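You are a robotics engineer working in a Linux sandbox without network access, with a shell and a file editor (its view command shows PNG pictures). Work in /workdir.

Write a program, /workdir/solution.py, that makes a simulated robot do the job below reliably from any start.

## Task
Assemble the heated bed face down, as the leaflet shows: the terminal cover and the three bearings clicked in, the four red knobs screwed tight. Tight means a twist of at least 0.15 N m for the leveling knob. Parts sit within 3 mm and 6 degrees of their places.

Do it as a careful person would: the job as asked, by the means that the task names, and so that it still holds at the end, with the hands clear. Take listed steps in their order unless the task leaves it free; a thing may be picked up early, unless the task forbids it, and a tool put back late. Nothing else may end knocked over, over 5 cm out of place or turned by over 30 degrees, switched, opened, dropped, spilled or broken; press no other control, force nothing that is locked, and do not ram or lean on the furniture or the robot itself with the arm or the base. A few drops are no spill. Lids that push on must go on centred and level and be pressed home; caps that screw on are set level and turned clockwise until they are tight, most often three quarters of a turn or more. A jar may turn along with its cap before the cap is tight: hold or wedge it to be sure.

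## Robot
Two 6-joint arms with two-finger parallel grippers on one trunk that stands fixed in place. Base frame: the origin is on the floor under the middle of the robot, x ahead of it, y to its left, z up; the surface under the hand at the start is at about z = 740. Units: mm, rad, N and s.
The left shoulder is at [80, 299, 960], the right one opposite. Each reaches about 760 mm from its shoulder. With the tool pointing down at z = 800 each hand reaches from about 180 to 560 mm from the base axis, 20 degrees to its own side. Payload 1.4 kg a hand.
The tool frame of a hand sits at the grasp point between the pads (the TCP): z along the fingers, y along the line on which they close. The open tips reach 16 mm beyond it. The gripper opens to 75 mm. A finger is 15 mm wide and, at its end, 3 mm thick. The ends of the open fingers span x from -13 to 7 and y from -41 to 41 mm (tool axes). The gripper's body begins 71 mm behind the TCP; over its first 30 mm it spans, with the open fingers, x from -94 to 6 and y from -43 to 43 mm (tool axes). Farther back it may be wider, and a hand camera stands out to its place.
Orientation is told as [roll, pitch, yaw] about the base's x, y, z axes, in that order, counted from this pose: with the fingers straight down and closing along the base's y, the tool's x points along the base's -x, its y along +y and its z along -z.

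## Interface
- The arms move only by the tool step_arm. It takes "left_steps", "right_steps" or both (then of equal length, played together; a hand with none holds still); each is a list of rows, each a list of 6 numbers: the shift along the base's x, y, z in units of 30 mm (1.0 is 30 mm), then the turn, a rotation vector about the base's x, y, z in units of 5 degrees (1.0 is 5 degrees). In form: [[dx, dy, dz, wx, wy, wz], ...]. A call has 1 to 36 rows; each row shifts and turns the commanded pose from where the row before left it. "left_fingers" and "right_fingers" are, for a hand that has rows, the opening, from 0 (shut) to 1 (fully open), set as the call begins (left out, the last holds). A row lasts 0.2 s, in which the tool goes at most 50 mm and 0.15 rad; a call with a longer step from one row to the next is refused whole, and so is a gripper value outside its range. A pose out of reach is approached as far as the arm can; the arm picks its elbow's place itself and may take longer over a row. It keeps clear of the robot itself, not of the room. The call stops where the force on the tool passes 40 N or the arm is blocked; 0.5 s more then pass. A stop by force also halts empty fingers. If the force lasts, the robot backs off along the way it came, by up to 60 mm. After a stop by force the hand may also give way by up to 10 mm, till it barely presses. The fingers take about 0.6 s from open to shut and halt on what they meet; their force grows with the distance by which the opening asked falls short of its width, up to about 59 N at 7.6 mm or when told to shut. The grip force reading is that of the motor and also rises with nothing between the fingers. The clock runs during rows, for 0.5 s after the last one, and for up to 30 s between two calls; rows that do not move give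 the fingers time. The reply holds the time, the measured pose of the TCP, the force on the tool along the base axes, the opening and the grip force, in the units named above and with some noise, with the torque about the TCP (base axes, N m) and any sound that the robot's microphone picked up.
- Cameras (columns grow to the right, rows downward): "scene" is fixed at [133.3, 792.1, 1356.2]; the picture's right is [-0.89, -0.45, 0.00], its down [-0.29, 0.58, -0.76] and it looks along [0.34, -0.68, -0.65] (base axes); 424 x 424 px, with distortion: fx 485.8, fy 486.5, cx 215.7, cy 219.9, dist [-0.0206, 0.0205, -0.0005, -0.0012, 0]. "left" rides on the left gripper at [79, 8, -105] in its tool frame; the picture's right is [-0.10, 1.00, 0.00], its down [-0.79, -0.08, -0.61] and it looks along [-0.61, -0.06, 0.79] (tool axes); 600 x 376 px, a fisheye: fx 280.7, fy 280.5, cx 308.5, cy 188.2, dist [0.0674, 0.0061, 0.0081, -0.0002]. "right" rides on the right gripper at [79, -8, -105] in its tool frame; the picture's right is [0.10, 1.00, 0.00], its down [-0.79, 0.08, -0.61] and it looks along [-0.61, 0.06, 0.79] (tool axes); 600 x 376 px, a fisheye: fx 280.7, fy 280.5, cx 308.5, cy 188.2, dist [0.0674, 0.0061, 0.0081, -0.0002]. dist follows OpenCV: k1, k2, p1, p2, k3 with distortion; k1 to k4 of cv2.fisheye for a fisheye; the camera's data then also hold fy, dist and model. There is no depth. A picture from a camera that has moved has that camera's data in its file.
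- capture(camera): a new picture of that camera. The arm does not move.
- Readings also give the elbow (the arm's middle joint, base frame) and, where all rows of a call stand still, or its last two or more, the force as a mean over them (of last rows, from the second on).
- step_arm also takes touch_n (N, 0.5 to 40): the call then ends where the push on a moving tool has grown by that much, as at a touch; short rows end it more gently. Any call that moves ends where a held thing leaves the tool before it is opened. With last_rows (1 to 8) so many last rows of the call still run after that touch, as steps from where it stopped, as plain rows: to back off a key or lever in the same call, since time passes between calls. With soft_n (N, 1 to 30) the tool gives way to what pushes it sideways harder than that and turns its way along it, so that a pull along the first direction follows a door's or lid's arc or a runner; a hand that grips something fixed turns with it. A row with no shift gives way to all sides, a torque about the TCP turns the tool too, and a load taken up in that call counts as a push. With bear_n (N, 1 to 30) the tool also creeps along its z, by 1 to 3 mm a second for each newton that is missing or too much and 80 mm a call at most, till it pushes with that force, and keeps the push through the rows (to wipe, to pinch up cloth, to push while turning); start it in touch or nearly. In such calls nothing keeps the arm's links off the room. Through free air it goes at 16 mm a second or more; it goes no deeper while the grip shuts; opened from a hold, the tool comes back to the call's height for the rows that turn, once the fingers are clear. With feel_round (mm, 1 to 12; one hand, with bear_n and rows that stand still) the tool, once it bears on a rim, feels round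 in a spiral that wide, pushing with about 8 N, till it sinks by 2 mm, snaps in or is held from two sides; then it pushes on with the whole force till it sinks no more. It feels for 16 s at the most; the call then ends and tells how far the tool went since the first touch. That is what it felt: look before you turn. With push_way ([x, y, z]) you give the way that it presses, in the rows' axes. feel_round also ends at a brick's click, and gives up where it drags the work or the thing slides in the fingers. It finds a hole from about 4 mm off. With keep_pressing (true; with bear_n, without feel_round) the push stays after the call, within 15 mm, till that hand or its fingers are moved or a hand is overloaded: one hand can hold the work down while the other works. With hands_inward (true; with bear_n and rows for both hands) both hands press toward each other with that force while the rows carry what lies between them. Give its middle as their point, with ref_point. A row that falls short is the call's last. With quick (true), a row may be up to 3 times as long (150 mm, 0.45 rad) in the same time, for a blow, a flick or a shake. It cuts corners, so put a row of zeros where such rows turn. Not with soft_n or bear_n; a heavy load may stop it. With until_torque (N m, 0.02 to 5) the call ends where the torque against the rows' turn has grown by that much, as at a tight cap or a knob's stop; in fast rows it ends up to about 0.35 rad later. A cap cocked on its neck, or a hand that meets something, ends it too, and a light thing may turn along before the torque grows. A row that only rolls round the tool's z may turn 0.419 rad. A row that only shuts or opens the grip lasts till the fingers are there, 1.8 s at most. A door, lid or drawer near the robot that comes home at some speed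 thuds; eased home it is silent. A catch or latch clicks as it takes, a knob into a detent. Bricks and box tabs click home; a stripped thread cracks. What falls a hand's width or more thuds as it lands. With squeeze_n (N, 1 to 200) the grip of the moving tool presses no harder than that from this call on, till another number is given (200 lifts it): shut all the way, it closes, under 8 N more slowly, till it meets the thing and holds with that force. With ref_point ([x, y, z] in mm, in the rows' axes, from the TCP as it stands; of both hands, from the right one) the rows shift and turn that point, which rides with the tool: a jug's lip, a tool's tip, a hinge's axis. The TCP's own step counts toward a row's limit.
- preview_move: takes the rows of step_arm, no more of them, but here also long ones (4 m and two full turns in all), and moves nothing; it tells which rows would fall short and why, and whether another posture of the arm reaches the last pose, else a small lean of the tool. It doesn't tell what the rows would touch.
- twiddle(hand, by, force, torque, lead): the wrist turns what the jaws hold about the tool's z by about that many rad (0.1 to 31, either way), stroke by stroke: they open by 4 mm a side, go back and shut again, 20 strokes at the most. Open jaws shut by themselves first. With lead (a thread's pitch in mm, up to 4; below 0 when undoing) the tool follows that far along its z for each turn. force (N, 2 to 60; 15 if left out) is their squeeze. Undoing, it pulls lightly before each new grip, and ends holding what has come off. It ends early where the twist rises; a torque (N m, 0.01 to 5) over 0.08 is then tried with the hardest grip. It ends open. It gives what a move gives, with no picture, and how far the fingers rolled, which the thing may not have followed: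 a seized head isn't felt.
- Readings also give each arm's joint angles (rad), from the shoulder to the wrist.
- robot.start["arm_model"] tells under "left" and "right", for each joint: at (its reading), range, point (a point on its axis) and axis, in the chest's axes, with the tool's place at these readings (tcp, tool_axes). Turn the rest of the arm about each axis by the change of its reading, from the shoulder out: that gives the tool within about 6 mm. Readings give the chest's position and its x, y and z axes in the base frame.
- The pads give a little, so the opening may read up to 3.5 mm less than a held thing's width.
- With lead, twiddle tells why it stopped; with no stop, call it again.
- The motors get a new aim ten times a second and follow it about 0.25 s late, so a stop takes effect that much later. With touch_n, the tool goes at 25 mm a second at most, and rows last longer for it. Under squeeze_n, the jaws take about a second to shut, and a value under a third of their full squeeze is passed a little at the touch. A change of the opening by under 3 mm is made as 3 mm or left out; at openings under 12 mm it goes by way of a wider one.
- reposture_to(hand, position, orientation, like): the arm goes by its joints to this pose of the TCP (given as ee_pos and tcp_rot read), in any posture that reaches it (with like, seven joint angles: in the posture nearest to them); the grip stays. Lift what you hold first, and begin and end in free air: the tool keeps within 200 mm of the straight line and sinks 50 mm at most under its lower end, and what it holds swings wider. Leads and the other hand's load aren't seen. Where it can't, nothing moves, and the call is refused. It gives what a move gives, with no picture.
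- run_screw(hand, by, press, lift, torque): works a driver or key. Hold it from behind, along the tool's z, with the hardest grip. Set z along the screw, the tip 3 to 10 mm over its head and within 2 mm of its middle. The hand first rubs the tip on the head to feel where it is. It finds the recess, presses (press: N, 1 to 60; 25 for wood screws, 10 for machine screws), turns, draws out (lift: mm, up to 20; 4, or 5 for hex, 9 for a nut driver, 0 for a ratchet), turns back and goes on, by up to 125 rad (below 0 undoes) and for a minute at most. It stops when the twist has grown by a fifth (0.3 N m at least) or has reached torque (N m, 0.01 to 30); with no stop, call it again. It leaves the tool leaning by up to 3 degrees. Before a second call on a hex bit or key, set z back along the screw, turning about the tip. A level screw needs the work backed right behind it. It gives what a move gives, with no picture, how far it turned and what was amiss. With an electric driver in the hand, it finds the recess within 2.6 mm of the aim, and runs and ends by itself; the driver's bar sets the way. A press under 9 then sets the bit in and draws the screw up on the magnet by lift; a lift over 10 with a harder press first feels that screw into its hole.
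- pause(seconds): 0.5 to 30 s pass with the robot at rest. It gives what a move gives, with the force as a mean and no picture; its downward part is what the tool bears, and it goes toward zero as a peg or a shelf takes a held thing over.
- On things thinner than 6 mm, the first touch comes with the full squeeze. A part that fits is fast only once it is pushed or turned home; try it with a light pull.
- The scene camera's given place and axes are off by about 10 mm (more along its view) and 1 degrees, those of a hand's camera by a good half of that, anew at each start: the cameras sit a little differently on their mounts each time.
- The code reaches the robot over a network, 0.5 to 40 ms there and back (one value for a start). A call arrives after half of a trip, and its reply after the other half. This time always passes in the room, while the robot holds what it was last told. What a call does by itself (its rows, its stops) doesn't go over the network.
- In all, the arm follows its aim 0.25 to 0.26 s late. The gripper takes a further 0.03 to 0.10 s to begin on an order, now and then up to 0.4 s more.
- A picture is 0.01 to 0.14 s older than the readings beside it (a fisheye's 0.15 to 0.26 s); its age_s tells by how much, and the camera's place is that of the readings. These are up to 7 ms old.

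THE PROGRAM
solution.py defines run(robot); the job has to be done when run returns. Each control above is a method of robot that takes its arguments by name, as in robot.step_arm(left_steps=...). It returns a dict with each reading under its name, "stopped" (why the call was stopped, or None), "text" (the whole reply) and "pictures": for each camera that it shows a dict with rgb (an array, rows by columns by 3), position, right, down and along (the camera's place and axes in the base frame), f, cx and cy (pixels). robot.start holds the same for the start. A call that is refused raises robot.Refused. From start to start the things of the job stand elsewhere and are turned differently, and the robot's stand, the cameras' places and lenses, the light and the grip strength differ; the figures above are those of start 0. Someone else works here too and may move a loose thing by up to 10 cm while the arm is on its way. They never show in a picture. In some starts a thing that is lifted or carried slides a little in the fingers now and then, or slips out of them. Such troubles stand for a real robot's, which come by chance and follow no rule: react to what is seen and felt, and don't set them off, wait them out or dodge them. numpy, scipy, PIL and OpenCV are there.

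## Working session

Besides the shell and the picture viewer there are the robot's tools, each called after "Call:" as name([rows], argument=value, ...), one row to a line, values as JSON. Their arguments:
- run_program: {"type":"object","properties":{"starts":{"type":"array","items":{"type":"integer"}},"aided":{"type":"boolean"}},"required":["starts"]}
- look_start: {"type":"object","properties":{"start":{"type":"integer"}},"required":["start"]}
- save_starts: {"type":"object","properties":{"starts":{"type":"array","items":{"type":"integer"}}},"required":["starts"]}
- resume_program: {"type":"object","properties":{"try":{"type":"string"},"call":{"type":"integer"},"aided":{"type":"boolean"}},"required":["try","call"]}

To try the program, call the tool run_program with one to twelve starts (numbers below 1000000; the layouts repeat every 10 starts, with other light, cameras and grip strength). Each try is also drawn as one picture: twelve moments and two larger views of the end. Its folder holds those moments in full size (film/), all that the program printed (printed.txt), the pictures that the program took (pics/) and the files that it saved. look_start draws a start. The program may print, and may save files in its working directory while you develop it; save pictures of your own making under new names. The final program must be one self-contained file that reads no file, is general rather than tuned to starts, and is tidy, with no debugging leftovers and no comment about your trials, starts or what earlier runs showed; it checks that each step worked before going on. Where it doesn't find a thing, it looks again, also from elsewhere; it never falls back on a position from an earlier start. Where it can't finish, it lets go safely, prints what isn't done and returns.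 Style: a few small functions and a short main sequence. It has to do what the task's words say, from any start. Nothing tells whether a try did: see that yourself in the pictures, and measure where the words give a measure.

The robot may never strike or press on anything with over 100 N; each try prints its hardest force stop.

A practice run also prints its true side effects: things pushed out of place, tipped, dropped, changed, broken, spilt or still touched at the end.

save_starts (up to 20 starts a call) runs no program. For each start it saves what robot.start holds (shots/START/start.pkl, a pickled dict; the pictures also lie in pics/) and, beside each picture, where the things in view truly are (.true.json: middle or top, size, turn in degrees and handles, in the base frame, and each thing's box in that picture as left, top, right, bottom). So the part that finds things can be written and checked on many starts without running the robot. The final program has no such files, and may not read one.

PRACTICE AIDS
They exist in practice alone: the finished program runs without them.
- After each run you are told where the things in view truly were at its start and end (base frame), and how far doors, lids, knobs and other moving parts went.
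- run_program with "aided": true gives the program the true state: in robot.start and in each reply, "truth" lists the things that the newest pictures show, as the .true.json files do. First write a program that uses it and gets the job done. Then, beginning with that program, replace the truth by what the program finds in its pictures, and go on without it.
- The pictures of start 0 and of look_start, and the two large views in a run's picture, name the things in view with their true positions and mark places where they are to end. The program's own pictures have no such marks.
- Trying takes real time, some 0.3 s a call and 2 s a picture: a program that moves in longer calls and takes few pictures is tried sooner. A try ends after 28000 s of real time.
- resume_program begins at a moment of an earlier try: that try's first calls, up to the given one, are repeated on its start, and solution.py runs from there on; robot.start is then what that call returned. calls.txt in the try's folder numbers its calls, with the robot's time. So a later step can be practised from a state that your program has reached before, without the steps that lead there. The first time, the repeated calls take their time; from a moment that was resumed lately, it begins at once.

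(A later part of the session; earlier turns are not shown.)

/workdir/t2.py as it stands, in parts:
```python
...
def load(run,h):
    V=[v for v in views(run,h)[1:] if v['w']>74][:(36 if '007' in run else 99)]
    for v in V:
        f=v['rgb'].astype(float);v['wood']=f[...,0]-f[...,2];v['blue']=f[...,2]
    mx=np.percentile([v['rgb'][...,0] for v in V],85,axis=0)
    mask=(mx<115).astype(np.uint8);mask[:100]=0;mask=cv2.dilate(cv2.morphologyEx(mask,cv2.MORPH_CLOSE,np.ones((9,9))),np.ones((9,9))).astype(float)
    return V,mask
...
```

```bash
cd /workdir && ls && cat dev.py && cat ex.py && cat vis.py
```

```text
__pycache__
crops.py
dev.py
ex.py
lay.py
mont.py
pics
runs
shots
solution.py
start0
t1.py
t2.py
t3.py
t4.py
t5.py
t6.py
v
vis.py
import numpy as np, pickle, cv2
from scipy.spatial.transform import Rotation as Rot
R0=np.diag([-1.,1,-1])
def rpy2R(r): return Rot.from_euler('xyz',r).as_matrix()@R0
def R2rpy(R): return Rot.from_matrix(R@R0).as_euler('xyz')
def rv(v): return Rot.from_rotvec(v).as_matrix()
def logR(R): return Rot.from_matrix(R).as_rotvec()
def Rz(a): return rv([0,0,a])
def Ry(a): return rv([0,a,0])
def Rx(a): return rv([a,0,0])
D=np.pi/180
def pose(r,h): return np.array(r[h+'_ee_pos'],float),rpy2R(r[h+'_tcp_rot'])
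def camR(p): 
    R=np.array([p['right'],p['down'],p['along']]).T
    return Rot.from_matrix(R).as_matrix()
def fk(m,q,chest=np.array([0,0,960.])):
    R=np.eye(3);t=np.zeros(3)
    for i in range(7):
        if i==2: continue
        a=np.array(m['axis'][i]);a=a/np.linalg.norm(a);p=np.array(m['point'][i])
        Ri=rv(a*(q[i]-m['at'][i]))
        t=t+R@(p-Ri@p);R=R@Ri
    return R@np.array(m['tcp'])+t+chest,R@np.array(m['tool_axes']).T
# ---- nominal arm, joint vector a (6, right-handed, same for both arms)
SIDE={'left':1,'right':-1}
def q2a(h,q):
    s=SIDE[h]; return np.array([-s*q[0],q[1],q[3],q[4],s*(q[5]-np.pi/2),s*q[6]])
L1=264.;L2=np.hypot(245,60);B2=np.arctan2(60,245)
def chain(h,a):
    """joint points, joint axes, tcp, R"""
    p=np.array([60,300.*SIDE[h],960]);R=Rz(a[0]);P=[p];A=[np.array([0,0,1.])]
    p=p+R@[20,0,0];P.append(p);A.append(R[:,1]);R=R@Ry(a[1])
    p=p+R@[0,0,264];P.append(p);A.append(R[:,1]);R=R@Ry(a[2]-np.pi/2)
    p=p+R@[245,0,60];P.append(p);A.append(R[:,1]);R=R@Ry(a[3]-np.pi/2)
    p=p+R@[0,0,-74];P.append(p);A.append(R[:,0]);R=R@Rx(a[4])
    P.append(p);A.append(R[:,2]);R=R@Rz(a[5])
    return np.array(P),np.array(A),p+R@[-44,0,-166.3],R@R0
def FK(h,a): return chain(h,a)[2:]
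def JAC(h,a):
    P,A,p,R=chain(h,a); return np.vstack([np.cross(A,p-P).T,A.T])
def wrap(x): return (x+np.pi)%(2*np.pi)-np.pi
def IK(h,p,R):
    W=p-R@[44,0,166.3]-[60,300*SIDE[h],960]
    a0=np.arctan2(W[1],W[0]); Rl=Rz(-a0)@R@R0; z=Rl[:,2]
    pit=np.arctan2(z[0],z[2]); a4=-np.arcsin(z[1])
    Q=(Ry(pit)@Rx(a4)).T@Rl; a5=np.arctan2(Q[1,0],Q[0,0])
    r=np.hypot(W[0],W[1])-20+74*np.sin(pit); zz=W[2]+74*np.cos(pit)
    d=np.hypot(r,zz); c=(d*d-L1*L1-L2*L2)/(2*L1*L2)
    if abs(c)>1: return None
    b=np.arccos(c); a1=np.arctan2(r,zz)-np.arctan2(L2*np.sin(b),L1+L2*np.cos(b)); a2=b+B2
    return np.array([a0,a1,a2,pit+np.pi-a1-a2,a4,a5])
np.set_printoptions(precision=4,suppress=True,linewidth=170)
from dev import *
class Ex:
    def __init__(s,robot):
        s.robot=robot; s.r=robot.start; s.log=[]
        s.cmd={h:pose(s.r,h) for h in ('left','right')}
        s.log.append(('start',{},robot.start))
    def call(s,name,**kw):
        r=getattr(s.robot,name)(**kw)
        s.log.append((name,kw,r))
        if 'left_ee_pos' in r: s.r=r
        return r
    def show(s,h,tag=''):
        r=s.r
        print(tag,'t',r['t'],r[h+'_ee_pos'],r[h+'_tcp_rot'],'F',r[h+'_wrist_force'],'T',r[h+'_torque'],'w',r[h+'_width'],r[h+'_finger_force'],'q',r[h+'_joint angles'],r['stopped'])
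    def go(s,h,p,R,fingers=None,step=30,ang=0.1,still=1,**kw):
        p0,Ra=s.cmd[h]; p=np.array(p,float)
        w=logR(R@Ra.T); d=p-p0
        n=int(max(1,np.ceil(np.linalg.norm(d)/step),np.ceil(np.linalg.norm(w)/ang)))
        rows=[list(d/n/30)+list(w/n/(5*D))]*n+[[0.]*6]*still
        a={h+'_steps':rows}
        if fingers is not None: a[h+'_fingers']=fingers
        r=s.call('step_arm',**a,**kw)
        s.cmd[h]=(p,R)
        return r
    def cap(s,c): return s.call('capture',camera=c)
    def save(s,name='log.pkl'): pickle.dump(s.log,open(name,'wb'))
LO=np.array([-2.5,-1.5,0.45,-1.5,-1.5,-2.02]);HI=np.array([2.5,2.0,3.0,1.5,1.5,2.02])
def okpose(h,p,R):
    a=IK(h,np.array(p,float),R)
    return a is not None and (a>LO).all() and (a<HI).all()
def goj(s,h,p,R,still=1,**kw):
    """joint-space line"""
    p0,Ra=s.cmd[h];a0=IK(h,p0,Ra);a1=IK(h,np.array(p,float),R)
    n=int(np.ceil(max(np.abs(a1-a0).max()/.08,1)))
    while True:
        ps=[FK(h,a0+(a1-a0)*k/n) for k in range(n+1)]
        rows=[list((b[0]-a[0])/30)+list(logR(b[1]@a[1].T)/(5*D)) for a,b in zip(ps,ps[1:])]
        rr=np.array(rows)
        if np.linalg.norm(rr[:,:3],axis=1).max()<1.5 and np.linalg.norm(rr[:,3:],axis=1).max()<1.6: break
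        n+=1
    rows+=[[0.]*6]*still
    for i in range(0,len(rows),36): r=s.call('step_arm',**{h+'_steps':rows[i:i+36]},**kw)
    s.cmd[h]=(np.array(p,float),R); return r
Ex.goj=goj
def jrows(s,h,As,**kw):
    ps=[s.cmd[h]]+[FK(h,a) for a in As]
    rows=[list((b[0]-a[0])/30)+list(logR(b[1]@a[1].T)/(5*D)) for a,b in zip(ps,ps[1:])]
    r=s.call('step_arm',**{h+'_steps':rows},**kw);s.cmd[h]=ps[-1];return r
Ex.jrows=jrows
from dev import *
from PIL import Image
def T(R=np.eye(3),p=(0,0,0)):
    M=np.eye(4);M[:3,:3]=R;M[:3,3]=p;return M
def inv(M): return T(M[:3,:3].T,-M[:3,:3].T@M[:3,3])
def app(M,P): return np.asarray(P,float)@M[:3,:3].T+M[:3,3]
def TW(x): return T(rv(x[3:]),x[:3])
K=dict(f=280.7,fy=280.5,cx=308.5,cy=188.2,dist=[0.0674,0.0061,0.0081,-0.0002])
def proj(P,k=K):
    P=np.asarray(P,float);r=np.hypot(P[...,0],P[...,1])+1e-12;t=np.arctan2(r,P[...,2]);t2=t*t;d=k['dist']
    s=t*(1+t2*(d[0]+t2*(d[1]+t2*(d[2]+t2*d[3]))))/r
    return np.stack([k['f']*s*P[...,0]+k['cx'],k['fy']*s*P[...,1]+k['cy']],-1)
def rays(uv,k=K):
    uv=np.asarray(uv,float);x=(uv[...,0]-k['cx'])/k['f'];y=(uv[...,1]-k['cy'])/k['fy'];r=np.hypot(x,y)+1e-12;t=r.copy();d=k['dist']
    for _ in range(12):
        t2=t*t;t=0.3*t+0.7*r/(1+t2*(d[0]+t2*(d[1]+t2*(d[2]+t2*d[3]))))
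    s=np.sin(t)/r
    return np.stack([x*s,y*s,np.cos(t)],-1)
def samp(img,uv):
    sh=uv.shape[:-1];u=uv.reshape(-1,2)
    x=np.clip(u[:,0],0,img.shape[1]-1.001);y=np.clip(u[:,1],0,img.shape[0]-1.001)
    i=x.astype(int);j=y.astype(int);a=x-i;b=y-j
    if img.ndim==3: a=a[:,None];b=b[:,None]
    v=img[j,i]*(1-a)*(1-b)+img[j,i+1]*a*(1-b)+img[j+1,i]*(1-a)*b+img[j+1,i+1]*a*b
    return v.reshape(sh+img.shape[2:])
def seek(img,uv,n,reach,kind):
    """kind 'step': img rises along n ; 'ridge': bright line. returns offset,strength"""
    s=np.arange(-reach-2,reach+2.01,.5);t=np.stack([-n[:,1],n[:,0]],1)
    pr=sum(samp(img,uv[:,None]+s[None,:,None]*n[:,None]+k*t[:,None]) for k in (-1,0,1))/3
    if kind=='step': g=pr[:,5:-1]-pr[:,1:-5]
    else: g=pr[:,3:-3]-np.maximum(pr[:,:-6],pr[:,6:])*.5-.25*(pr[:,:-6]+pr[:,6:])
    s=s[3:-3]
    k=np.argmax((g*(1-.3*(s/(reach+.5))**2))[:,1:-1],1)+1;i=np.arange(len(uv))
    a,b,c=g[i,k-1],g[i,k],g[i,k+1]
    o=np.clip(.5*(a-c)/np.minimum(a-2*b+c,-1e-6),-1,1)
    return s[k]+.5*o,b
def views(run,h=None):
    L=pickle.load(open(f'runs/{run}/log.pkl','rb'));out=[];last=L[0][2]
    for n,kw,r in L:
        if 'left_ee_pos' in r: last=r
        for c,p in r.get('pictures',{}).items():
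            if c=='scene' or (h and c!=h): continue
            out.append(dict(h=c,rgb=p['rgb'],cam=T(camR(p),p['position']),r=last,tool=T(*pose(last,c)[::-1]),a=q2a(c,last[c+'_joint angles']),w=last[c+'_width'],truth=r.get('truth')))
    return out
def draw(rgb,sets,sc=2,crop=None):
    im=cv2.resize(np.ascontiguousarray(rgb),None,fx=sc,fy=sc,interpolation=cv2.INTER_CUBIC)
    for uv,col in sets:
        for u,v in np.reshape(uv,(-1,2)):
            if np.isfinite(u) and abs(u)<2000 and abs(v)<2000: cv2.circle(im,(int(((u+.5)*sc-.5)*16),int(((v+.5)*sc-.5)*16)),14,col,-1,cv2.LINE_AA,4)
    if crop: im=im[int(crop[1]*sc):int(crop[3]*sc),int(crop[0]*sc):int(crop[2]*sc)]
    return im
def sheet(ims,cols,fn='v/a.png'):
    h=max(i.shape[0] for i in ims);w=max(i.shape[1] for i in ims)
    W=np.zeros((h*((len(ims)+cols-1)//cols),w*cols,3),np.uint8)
    for k,i in enumerate(ims): W[k//cols*h:k//cols*h+i.shape[0],k%cols*w:k%cols*w+i.shape[1]]=i
    Image.fromarray(W).save('/workdir/'+fn)
```

```bash
cd /workdir && cat solution.py && cat t2.py && cat t4.py && ls runs shots start0 start0/pics && cat start0/pics/000_scene.true.json 2>/dev/null | head -50
```

```text
import os,sys
sys.path.insert(0,'/workdir')
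from ex import *
def run(robot):
    e=Ex(robot); rng=np.random.default_rng(2);h='left';out=open('o.txt','w')
    e.go('right',[250,-430,950],R0)
    d=np.array([5.5,23,17,15,13,14])/1000.
    def pat(amps,hold): return [s*a for k,a in enumerate(amps) for s in [(-1)**k]*hold]+[0]
    pats={'h1 2-1':pat(np.linspace(2,1,12),1),'h1 3-1':pat(np.linspace(3,1,16),1),'h2 1.5-.7':pat(np.linspace(1.5,.7,10),2),'h2 1.3-.8':pat(np.linspace(1.3,.8,16),2),'h1 1.6':pat(np.linspace(1.7,1.2,12),1)}
    for p0,Rb in (([430,150,830],Rz(-20*D)@R0),):
      e.goj(h,p0,Rb)
      for name,P in pats.items():
        E=[];X=[]
        for trial in range(12):
            p=np.array(p0)+rng.normal(size=3)*[3,3,4];c=IK(h,p,Rb)
            e.jrows(h,[c]+[c+k*d for k in P]);pm,Rm=pose(e.r,h);E.append(IK(h,pm,Rm)-c);X.append(pm-p)
        print(name,'joint',np.round(1000*np.mean(E,0),1),np.round(1000*np.std(E,0),1),'pos',np.round(np.mean(X,0),1),np.round(np.std(X,0),2),file=out)
    e.save()
from vis import *
import sys
from scipy.optimize import least_squares
run=sys.argv[1]
G=dict(t=1.8,li=86.55,s=75.33,h=46.)
def bedpts(G,c):
    """c camera position in bed frame -> list of (P,dirOut,kind)"""
    s=np.linspace(-84,84,43);out=[]
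    for n in ([1,0],[-1,0],[0,1],[0,-1]):
        n=np.array(n+[0.]);t=np.array([-n[1],n[0],0]);z=0 if c@n>90 else G['t']
        out.append((90*n+s[:,None]*t+[0,0,z],t,n,'out'))
        out.append((G['li']*n+s[2:-2,None]*t+[0,0,G['t']],t,n,'line'))
    for a in(-1,1):
        for b in(-1,1):
            z=np.arange(6,43,2.);P=np.c_[z*0+a*G['s'],z*0+b*G['s'],z];d=P[0]-c;n=np.cross([0,0,1],d);n/=np.linalg.norm(n)
            out.append((P,np.array([0,0,1.]),n,'screw'))
    return out
def measure(v,M,G,reach,mask,kinds):
    c=inv(M)[:3,3];obs=[]
    for k,(P,t,n,kind) in enumerate(bedpts(G,c)):
        if kind not in kinds: continue
        uv=proj(app(M,P));tt=proj(app(M,P+t*.5))-uv;nn=np.stack([-tt[:,1],tt[:,0]],1);nn/=np.linalg.norm(nn,axis=1)[:,None]
        nn*=np.sign(((proj(app(M,P+n*.5))-uv)*nn).sum(1))[:,None]
        ok=(uv[:,0]>4)&(uv[:,0]<595)&(uv[:,1]>4)&(uv[:,1]<371)&(samp(mask,uv)<.1)
        if kind=='out': o,g=seek(v['wood'],uv,nn,reach,'step');ok&=g>22
        elif kind=='line': o,g=seek(v['blue'],uv,nn,min(reach,2),'ridge');ok&=g>12
        else:
            d=np.linalg.norm(proj(app(M,P+2*n))-uv,axis=1)[:,None]
            o1,g1=seek(v['blue'],uv-d*nn,nn,min(reach,2),'step');o2,g2=seek(v['blue'],uv+d*nn,-nn,min(reach,2),'step');o=(o1-o2)/2;ok&=(np.minimum(g1,g2)>20)&(abs(o1+o2)<1.5)
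        obs.append((k,ok,(uv+o[:,None]*nn)[ok],nn[ok],kind))
    return obs,c
def resid(M,G,obs,c,k=K):
    B=bedpts(G,c)
    return np.concatenate([((proj(app(M,B[i][0][ok]),k)-uv)*nn).sum(1) for i,ok,uv,nn,kind in obs])
def fit(v,M,mask,G,sched=((35,['out']),(25,['out']),(20,['out']),(15,['out']),(8,['out']),(4,['out']),(2,['out']),(2,['out','line','screw']),(2,['out','line','screw']))):
    for reach,kinds in sched:
        obs,c=measure(v,M,G,reach,mask,kinds)
        r=least_squares(lambda x:np.r_[resid(TW(x)@M,G,obs,c),x[:3]*.03,x[3:]*6],np.zeros(6),loss='cauchy',f_scale=reach/6,x_scale=[1,1,1,.005,.005,.005])
        M=TW(r.x)@M
    return M,obs,c
def load(run,h):
    V=[v for v in views(run,h)[1:] if v['w']>74][:(36 if '007' in run else 99)]
    for v in V:
        f=v['rgb'].astype(float);v['wood']=f[...,0]-f[...,2];v['blue']=f[...,2]
    mx=np.percentile([v['rgb'][...,0] for v in V],85,axis=0)
    mask=(mx<115).astype(np.uint8);mask[:100]=0;mask=cv2.dilate(cv2.morphologyEx(mask,cv2.MORPH_CLOSE,np.ones((9,9))),np.ones((9,9))).astype(float)
    return V,mask
if __name__=='__main__':
  out={}
  for h in ('left','right'):
    V,mask=load(run,h)
    b=[t for t in V[0]['truth'] if t['name']=='heated bed'][0];BED=T(Rz(b['yaw']*D),b['centre'][:2]+[740])
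    ims=[]
    for v in V:
        M,obs,c=fit(v,inv(v['cam'])@BED,mask,G);v['M']=M;r=resid(M,G,obs,c);v['n']=[o[1].sum() for o in obs];v['rms']=np.median(abs(r))
        ims.append(draw(v['rgb'],[(proj(app(M,p[0])),(0,255,255)) for p in bedpts(G,c)],.6))
    print(h,np.round([v['rms'] for v in V],2),[int(sum(v['n'])) for v in V])
    out[h]=(V,mask,BED)
    if h=='left': sheet(ims[:20],5)
  pickle.dump(out,open(f'v/{run}.pkl','wb'))
from vis import *
import sys
from scipy.optimize import least_squares
def mount(h):
    s=SIDE[h];return T(Rot.from_matrix([[-.0977*s,-.7867,-.6095],[.9952,-.0774*s,-.0597*s],[0,-.6124,.7905]]).as_matrix(),[79,7.5*s,-104.5])
def grav(h,a):
    P,Ax,p,R=chain(h,a);com=[(P[1]+P[2])/2,(P[2]+P[3])/2,P[4],p-R[:,2]*110-R[:,0]*40];m=[1.3,1.0,.4,.8];first=[1,2,3,5]
    return np.array([sum(np.cross(c-P[j],[0,0,-9.81*mm])@Ax[j]/1000 for c,mm,f in zip(com,m,first) if f>=j) for j in range(6)])
blocks=dict(off=(6,.05),mt=(3,5),mr=(3,.012),comp=(6,.02),base=(3,10),baser=(3,.01),bl=(6,.01),gain=(6,.02),sg=(6,.01),ori=(6,.05),oc=(6,.02),tr=(3,.05),wr=(3,.05),sin=(6,.01),cos=(6,.01))
def data(run):
  out=pickle.load(open(f'v/{run}.pkl','rb'))
  for h in out:
    V,mask,BED=out[h];MOUNT=mount(h);prev=None
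    L=pickle.load(open(f'runs/{run}/log.pkl','rb'));dirs={};d=np.zeros(6)
    for n,kw,r in L:
        if 'left_ee_pos' in r:
            a=q2a(h,r[h+'_joint angles'])
            if prev is not None: d=np.clip(d+(a-prev)/.005,-1,1)
            prev=a;dirs[r['t']]=d
    for v in V:
        tool=v['cam']@inv(MOUNT);v['a']=IK(h,tool[:3,3],tool[:3,:3]);v['g']=grav(h,v['a']);v['d']=dirs[v['r']['t']];v['J']=JAC(h,v['a']);v['T']=tool
        for k in('rgb','wood','blue'):v.pop(k)
    yield h,V,BED,MOUNT
def un(x,use):
    o={k:np.zeros(n) for k,(n,s) in blocks.items()};i=0
    for k in use:n,s=blocks[k];o[k]=x[i:i+n]*s;i+=n
    return o
def res(x,use,h,V,BED,MOUNT):
    r=[];o=un(x,use);am=np.mean([v['a'] for v in V],0);gm=np.mean([v['g'] for v in V],0)
    for v in V:
        a=v['a']+o['off']+o['comp']*(v['g']-gm)+o['bl']*v['d']+o['gain']*(v['a']-am)+o['sg']*np.tanh(v['g']/.03)*[0,0,0,1,1,1]+o['sin']*np.sin(v['a'])+o['cos']*np.cos(v['a'])
        p,R=FK(h,a)
        if 'ori' in use:R=FK(h,a+o['ori']+o['oc']*(v['g']-gm))[1]
        R=rv(o['wr'])@R@rv(o['tr'])
        s=np.array([60,300*SIDE[h],960]);Q=rv(o['baser'])
        c=T(Q@R,Q@(p-s)+s+o['base'])@T(np.eye(3),o['mt'])@MOUNT@T(rv(o['mr']));ct=BED@inv(v['M'])
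        e=T(np.eye(3),[0,-30,150]);c=c@e;ct=ct@e
        r.append(np.r_[ct[:3,3]-c[:3,3],logR(ct[:3,:3]@c[:3,:3].T)*200])
    return np.r_[np.ravel(r),x*.4]
if __name__=='__main__':
  b0=['off','mt','mr','bl']
  for run in sys.argv[2:]:
    for dat in data(run):
      for ex in sys.argv[1].split('/'):
        use=b0+[k for k in ex.strip('!').split(',') if k]
        n=sum(blocks[k][0] for k in use);s=least_squares(res,np.zeros(n),args=(use,*dat),loss='soft_l1',xtol=1e-3,ftol=1e-3);r=s.fun[:-n].reshape(-1,6)
        print(run,dat[0],use[4:],'rms',np.round(np.sqrt((r**2).mean(0))*[1,1,1,1/200/D,1/200/D,1/200/D],2))
        if ex.endswith('!'):print('    ',{k:np.round(un(s.x,use)[k]*(1 if k in('mt','base') else 1000),1).tolist() for k in use})
runs:
002_start2
003_start0
004_start0
005_start0
006_start16
006_start7
007_start27
007_start7
008_start0
009_start0

shots:
0
1
10
11
12
13
14
15
16
17
18
19
2
3
4
5
6
7
8
9

start0:
pics

start0/pics:
000_left.json
000_left.png
000_right.json
000_right.png
000_scene.json
000_scene.png
```

```bash
cd /workdir && cat lay.py && python lay.py && ls runs/005_start0 runs/005_start0/pics runs/003_start0/pics v shots/0 shots/0/pics
```

```text
import json,glob,pickle,sys
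for i in range(20):
    th={}
    for f in glob.glob(f'shots/{i}/pics/*.true.json'):
        for t in json.load(open(f))['things']:
            th[(t['name'],tuple(t['centre']))]=t
    d=pickle.load(open(f'shots/{i}/start.pkl','rb'))
    print('---',i,d['left_ee_pos'],d['right_ee_pos'],d['chest position'],d['chest axes'][0], d['pictures']['scene']['position'], d['pictures']['left']['f'], d['pictures']['left']['cx'],d['pictures']['left']['rgb'].shape)
    if i<11:
      by={}
      for (n,c),t in sorted(th.items()): by.setdefault(n,[]).append((int(c[0]),int(c[1]),int(c[2]),int(t['yaw'])))
      for n in by: print('  ',n,by[n])
--- 0 [271.5, 288.2, 949.6] [267.6, -41.1, 952.3] [0.0, 0.0, 959.9] [1.0, -0.0004, 0.0] [ 133.3  792.1 1356.2] 280.7 308.5 (376, 600, 3)
   bearing rest [(505, 310, 748, -90)]
   bed carriage [(441, -232, 752, -83)]
   heated bed [(470, 100, 763, -90)]
   leveling knob [(296, -202, 746, -168), (331, 20, 746, 42), (459, -67, 746, 168), (534, -90, 746, 155)]
   linear bearing [(315, 232, 747, -21), (402, 329, 747, -77), (602, 303, 747, -72)]
   silicone spacer [(309, 434, 749, 115), (310, 474, 749, 56), (471, 228, 749, -121), (638, 140, 749, -167)]
   terminal cover [(523, 428, 747, 69)]
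--- 1 [292.1, 162.2, 994.1] [311.6, -117.3, 953.4] [-0.1, -0.1, 960.0] [1.0, -0.0004, 0.0] [  42.8 1000.9 1578.8] 280.7 308.5 (376, 600, 3)
   bearing rest [(555, 210, 748, -90)]
   bed carriage [(579, -224, 752, -90)]
   heated bed [(540, -9, 763, 77)]
   leveling knob [(345, -361, 746, -176), (409, -329, 746, 164), (419, -441, 746, -25), (601, -388, 746, 51)]
   linear bearing [(369, 236, 747, -62), (374, 162, 747, -106), (445, 144, 747, -135)]
   silicone spacer [(358, -14, 749, 17), (573, 306, 749, 19), (600, 344, 749, 135), (607, 400, 749, -14)]
   terminal cover [(395, 58, 747, 84)]
--- 2 [313.8, 121.3, 953.0] [296.8, -152.9, 1009.1] [-0.1, 0.1, 960.0] [1.0, -0.0004, 0.0] [ 122.8 -168.5 1822.8] 280.7 308.5 (376, 600, 3)
   bearing rest [(505, 260, 748, -90)]
   bed carriage [(529, -297, 752, 86)]
   heated bed [(491, -29, 763, 98)]
   leveling knob [(332, -407, 746, -25), (352, -35, 746, 91), (371, -304, 746, -35), (421, -466, 746, -44)]
   linear bearing [(396, 146, 747, 75), (442, 404, 747, -148), (563, 153, 747, -155)]
   silicone spacer [(299, 209, 749, -88), (307, 264, 749, -77), (359, 83, 749, -148), (372, 509, 749, -85)]
   terminal cover [(707, 310, 747, -122)]
--- 3 [324.1, 82.7, 952.2] [320.0, -229.5, 973.2] [-0.1, -0.0, 960.0] [1.0, -0.0004, 0.0] [ 276.3  863.6 1577.8] 280.7 308.5 (376, 600, 3)
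   bearing rest [(605, 160, 748, -90)]
   bed carriage [(579, -269, 752, 77)]
   heated bed [(572, -37, 763, -82)]
   leveling knob [(424, -329, 746, 91), (473, -416, 746, 126), (493, -496, 746, -53), (574, -452, 746, -16)]
   linear bearing [(536, 235, 747, 32), (699, -14, 747, 98), (722, 110, 747, -3)]
   silicone spacer [(414, 12, 749, 19), (421, 130, 749, -67), (432, -44, 749, -24), (467, 146, 749, -139)]
   terminal cover [(421, -97, 747, -122)]
--- 4 [351.4, 177.8, 951.9] [315.7, -101.1, 952.0] [0.1, 0.1, 960.0] [1.0, 0.0, 0.0] [ 137.6  648.6 1401.1] 280.7 308.5 (376, 600, 3)
   bearing rest [(555, 210, 748, -90)]
   bed carriage [(546, -289, 752, -111)]
   heated bed [(545, -28, 763, -90)]
   leveling knob [(379, -347, 746, -131), (381, -275, 746, -170), (390, -141, 746, 136), (392, -66, 746, 36)]
   linear bearing [(436, 325, 747, 43), (651, 112, 747, -121), (675, -64, 747, -78)]
   silicone spacer [(411, 218, 749, 41), (425, 179, 749, 24), (463, 98, 749, 13), (492, 144, 749, -36)]
   terminal cover [(372, 283, 747, -175)]
--- 5 [328.5, 279.4, 1009.0] [297.6, -406.7, 951.1] [-0.1, 0.1, 960.0] [1.0, -0.0004, 0.0] [ 171.7 1109.1 1275.7] 280.7 308.5 (376, 600, 3)
   bearing rest [(555, 210, 748, -90)]
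   bed carriage [(556, -353, 752, 92)]
   heated bed [(487, 27, 763, -87)]
   leveling knob [(359, -392, 746, 80), (366, -302, 746, -163), (424, -507, 746, 31), (547, -120, 746, -63)]
   linear bearing [(412, 311, 747, 4), (521, 352, 747, -25), (675, -41, 747, -145)]
   silicone spacer [(481, 307, 749, -106), (568, 281, 749, 52), (634, 118, 749, -51), (648, 284, 749, 2)]
   terminal cover [(427, 198, 747, -153)]
--- 6 [290.2, 270.8, 1006.2] [269.2, -51.6, 950.8] [-0.1, -0.1, 959.9] [1.0, -0.0004, 0.0] [  98.9 1213.5 1131.3] 280.7 308.5 (376, 600, 3)
   bearing rest [(505, 260, 748, -90)]
   bed carriage [(538, -144, 752, 2)]
   heated bed [(470, 50, 763, -90)]
   leveling knob [(312, 7, 746, -138), (319, -106, 746, -41), (401, -214, 746, 31), (544, -339, 746, 66)]
   linear bearing [(379, 214, 747, 7), (513, 404, 747, -2), (628, 156, 747, -142)]
   silicone spacer [(309, 322, 749, 127), (436, 326, 749, 76), (641, 74, 749, -131), (665, 220, 749, -114)]
   terminal cover [(312, 162, 747, -20)]
--- 7 [342.0, 200.5, 952.2] [315.6, -104.9, 953.6] [0.2, -0.2, 960.0] [1.0, -0.0004, 0.0] [ 284.7  752.6 1101.2] 280.7 308.5 (376, 600, 3)
   bearing rest [(505, 160, 748, -90)]
   bed carriage [(458, -311, 752, 93)]
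   heated bed [(443, -16, 763, 178)]
   leveling knob [(292, -70, 746, -11), (326, -226, 746, 143), (368, -481, 746, -21), (579, -35, 746, -91)]
   linear bearing [(585, 59, 747, 95), (629, 125, 747, -100), (637, 214, 747, -89)]
   silicone spacer [(366, 275, 749, 81), (388, 221, 749, -48), (437, 234, 749, -150), (500, 264, 749, 34)]
   terminal cover [(376, 132, 747, 19)]
--- 8 [337.4, 507.9, 953.6] [306.8, -127.2, 953.0] [0.0, -0.1, 959.9] [1.0, -0.0004, 0.0] [ -46.1 -971.4 1735. ] 280.7 308.5 (376, 600, 3)
   bearing rest [(555, 160, 748, -90)]
   bed carriage [(574, -303, 752, 96)]
   heated bed [(568, -71, 763, 18)]
   leveling knob [(372, -392, 746, 129), (390, -323, 746, 11), (402, -211, 746, 20), (432, -537, 746, 6)]
   linear bearing [(416, 125, 747, -31), (527, 311, 747, 128), (668, 92, 747, -110)]
   silicone spacer [(399, 18, 749, -81), (414, -269, 749, -28), (556, 262, 749, -85), (666, 153, 749, -147)]
   terminal cover [(423, 248, 747, 98)]
--- 9 [337.6, 205.1, 952.7] [283.6, -429.0, 989.7] [0.1, 0.0, 960.2] [1.0, -0.0004, 0.0] [  67.5  735.3 1158. ] 280.7 308.5 (376, 600, 3)
   bearing rest [(505, 160, 748, -90)]
   bed carriage [(508, -361, 752, 7)]
   heated bed [(489, -45, 763, 101)]
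   leveling knob [(304, -124, 746, 59), (320, 44, 746, -151), (388, -220, 746, -5), (452, -541, 746, 22)]
   linear bearing [(330, 158, 747, -127), (409, 110, 747, -60), (591, 153, 747, -68)]
   silicone spacer [(298, -14, 749, -160), (406, 257, 749, 162), (448, 284, 749, 43), (541, 341, 749, -161)]
   terminal cover [(453, 240, 747, 81)]
--- 10 [340.3, 308.3, 950.4] [269.8, -19.6, 952.2] [0.2, 0.0, 960.1] [1.0, -0.0004, 0.0] [  -3.   815.6 1142.1] 280.7 308.5 (376, 600, 3)
   bearing rest [(505, 310, 748, -90)]
   bed carriage [(441, -232, 752, -83)]
   heated bed [(470, 100, 763, -90)]
   leveling knob [(296, -202, 746, -168), (331, 20, 746, 42), (459, -67, 746, 168), (534, -90, 746, 155)]
   linear bearing [(315, 232, 747, -21), (402, 329, 747, -77), (602, 303, 747, -72)]
   silicone spacer [(309, 434, 749, 115), (310, 474, 749, 56), (471, 228, 749, -121), (638, 140, 749, -167)]
   terminal cover [(523, 428, 747, 69)]
--- 11 [305.7, 129.9, 953.1] [306.1, -129.5, 976.3] [0.1, 0.2, 960.1] [1.0, -0.0004, 0.0] [ 161.4  666.3 1480.5] 280.7 308.5 (376, 600, 3)
--- 12 [307.1, 128.3, 953.2] [255.7, -90.1, 1000.9] [-0.0, -0.1, 960.0] [1.0, -0.0004, 0.0] [ 214.6  937.  1119.7] 280.7 308.5 (376, 600, 3)
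--- 13 [289.8, 416.6, 975.1] [307.4, -249.7, 951.3] [0.1, -0.1, 960.0] [1.0, -0.0004, 0.0] [ 376.5  514.3 1663.9] 280.7 308.5 (376, 600, 3)
--- 14 [305.9, 128.6, 951.6] [341.7, -501.0, 952.0] [-0.0, -0.2, 960.1] [1.0, 0.0, 0.0] [ 105.9  727.6 1208.1] 280.7 308.5 (376, 600, 3)
--- 15 [318.9, 235.6, 992.5] [297.2, -405.0, 950.6] [-0.1, 0.1, 960.1] [1.0, -0.0004, 0.0] [ 356.5  548.9 1590. ] 280.7 308.5 (376, 600, 3)
--- 16 [321.5, 232.5, 1002.8] [269.1, -48.4, 951.1] [0.1, 0.1, 960.0] [1.0, -0.0004, 0.0] [  94.2 1176.  1280. ] 280.7 308.5 (376, 600, 3)
--- 17 [342.6, 199.2, 952.0] [323.3, -75.6, 953.8] [0.0, 0.2, 959.9] [1.0, 0.0, 0.0] [ 234.  1085.4 1200.2] 280.7 308.5 (376, 600, 3)
--- 18 [316.9, 96.4, 953.9] [303.6, -136.4, 979.7] [0.0, 0.0, 959.8] [1.0, -0.0004, 0.0] [  53.4  663.7 1223.5] 280.7 308.5 (376, 600, 3)
--- 19 [281.0, 183.6, 1019.6] [268.2, -51.1, 952.4] [0.1, 0.0, 959.8] [1.0, -0.0004, 0.0] [ 108.3  583.1 1482.3] 280.7 308.5 (376, 600, 3)
runs/003_start0/pics:
000_left.json
000_left.png
000_right.json
000_right.png
000_scene.json
000_scene.png
007_left.json
007_left.png
009_left.json
009_left.png
011_left.json
011_left.png
014_left.json
014_left.png
016_left.json
016_left.png
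018_left.json
018_left.png
019_scene.json
019_scene.png
024_right.json
024_right.png
026_right.json
026_right.png
029_right.json
029_right.png

runs/005_start0:
calls.txt
film
film.png
log.pkl
pics
printed.txt
solution.py

runs/005_start0/pics:
000_left.json
000_left.png
000_right.json
000_right.png
000_scene.json
000_scene.png
003_left.json
003_left.png
006_left.json
006_left.png
008_left.json
008_left.png
010_left.json
010_left.png
013_left.json
013_left.png
015_left.json
015_left.png
018_left.json
018_left.png
020_left.json
020_left.png
023_left.json
023_left.png
025_left.json
025_left.png
027_left.json
027_left.png
030_left.json
030_left.png
032_left.json
032_left.png
034_left.json
034_left.png
037_left.json
037_left.png
039_left.json
039_left.png
041_left.json
041_left.png
044_left.json
044_left.png
046_left.json
046_left.png
050_right.json
050_right.png
052_right.json
052_right.png
054_right.json
054_right.png
057_right.json
057_right.png
059_right.json
059_right.png
062_right.json
062_right.png
065_right.json
065_right.png
067_right.json
067_right.png
070_right.json
070_right.png
072_right.json
072_right.png
074_right.json
074_right.png
077_right.json
077_right.png

shots/0:
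pics
start.pkl

shots/0/pics:
000_left.json
000_left.png
000_left.true.json
000_right.json
000_right.png
000_right.true.json
000_scene.json
000_scene.png
000_scene.true.json

v:
006_start16.pkl
007_start27.pkl
007_start7.pkl
a.png
b.png
hands.png
s0.png
scenes.png
```

View /workdir/start0/pics/000_scene.png

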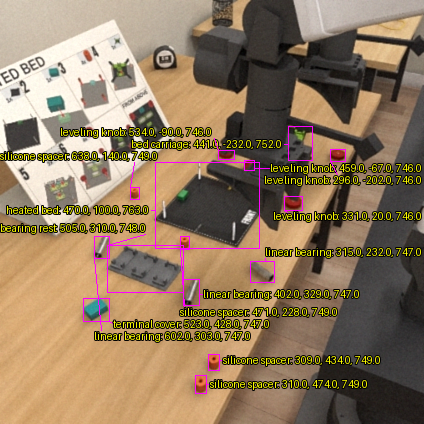

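```bash
cd /workdir && cat mont.py crops.py && python mont.py v/a.png 3 1 runs/005_start0/pics/0{03,06,08,10,13,15,18,20,23,25,27,30}_left.png && python mont.py v/b.png 3 1 runs/005_start0/pics/0{50,52,54,57,59,62,65,67,70,72,74,77}_right.png; cat shots/0/pics/000_scene.true.json | python -c "
import json,sys
d=json.load(sys.stdin)
print(d.keys())
seen=set()
for t in d['things']:
    if t['name'] in seen: continue
    seen.add(t['name']);print(t)
"
```

```text
import sys
from PIL import Image, ImageDraw
# usage: mont.py out cols scale [crop=x0,y0,x1,y1] files...
out,cols,sc=sys.argv[1],int(sys.argv[2]),float(sys.argv[3]); fs=sys.argv[4:]
crop=None
if fs[0].startswith('crop='): crop=tuple(map(int,fs[0][5:].split(','))); fs=fs[1:]
ims=[]
for f in fs:
    im=Image.open(f).convert('RGB')
    if crop: im=im.crop(crop)
    im=im.resize((int(im.width*sc),int(im.height*sc)),Image.BICUBIC)
    ImageDraw.Draw(im).text((2,2),f.split('/')[-1],fill=(255,255,0)); ims.append(im)
w=max(i.width for i in ims);h=max(i.height for i in ims)
W=Image.new('RGB',(w*cols,h*((len(ims)+cols-1)//cols)))
for k,im in enumerate(ims): W.paste(im,((k%cols)*w,(k//cols)*h))
W.save(out)
import sys
from PIL import Image, ImageDraw
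# crops.py out cols size  file:cx,cy,half ...
out,cols,S=sys.argv[1],int(sys.argv[2]),int(sys.argv[3]); ims=[]
for a in sys.argv[4:]:
    f,c=a.rsplit(':',1); x,y,h=map(int,c.split(','))
    im=Image.open(f).convert('RGB').crop((x-h,y-h,x+h,y+h)).resize((S,S),Image.BICUBIC)
    ImageDraw.Draw(im).text((2,2),a.split('/')[-1],fill=(255,255,0)); ims.append(im)
W=Image.new('RGB',(S*cols,S*((len(ims)+cols-1)//cols)))
for k,im in enumerate(ims): W.paste(im,((k%cols)*S,(k//cols)*S))
W.save(out)
dict_keys(['time_s', 'things'])
{'name': 'heated bed', 'centre': [470.0, 100.0, 763.0], 'size': [180.0, 180.0, 46.0], 'yaw': -90.0, 'tilt': 0, 'foot_top_z': [740.0, 786.0], 'box': [155, 162, 259, 248]}
{'name': 'silicone spacer', 'centre': [638.0, 140.0, 749.0], 'size': [16.0, 16.0, 18.0], 'yaw': -167.0, 'tilt': 0, 'foot_top_z': [740.0, 758.0], 'box': [130, 187, 139, 199]}
{'name': 'bed carriage', 'centre': [441.0, -232.0, 752.0], 'size': [169.0, 169.0, 25.0], 'yaw': -83.0, 'tilt': 0, 'foot_top_z': [740.0, 765.0], 'box': [288, 126, 312, 160]}
{'name': 'terminal cover', 'centre': [523.0, 428.0, 747.0], 'size': [32.0, 22.0, 14.0], 'yaw': 69.0, 'tilt': 0, 'foot_top_z': [740.0, 754.0], 'box': [83, 298, 109, 321]}
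{'name': 'linear bearing', 'centre': [402.0, 329.0, 747.0], 'size': [45.0, 15.0, 15.0], 'yaw': -77.0, 'tilt': 0, 'foot_top_z': [740.0, 755.0], 'box': [183, 279, 199, 305]}
{'name': 'leveling knob', 'centre': [331.0, 20.0, 746.0], 'size': [36.0, 36.0, 13.0], 'yaw': 42.0, 'tilt': 0, 'foot_top_z': [740.0, 753.0], 'box': [284, 196, 302, 210]}
{'name': 'bearing rest', 'centre': [505.0, 310.0, 748.0], 'size': [64.0, 120.0, 16.0], 'yaw': -90.0, 'tilt': 0, 'foot_top_z': [740.0, 755.0], 'box': [107, 245, 183, 292]}
```

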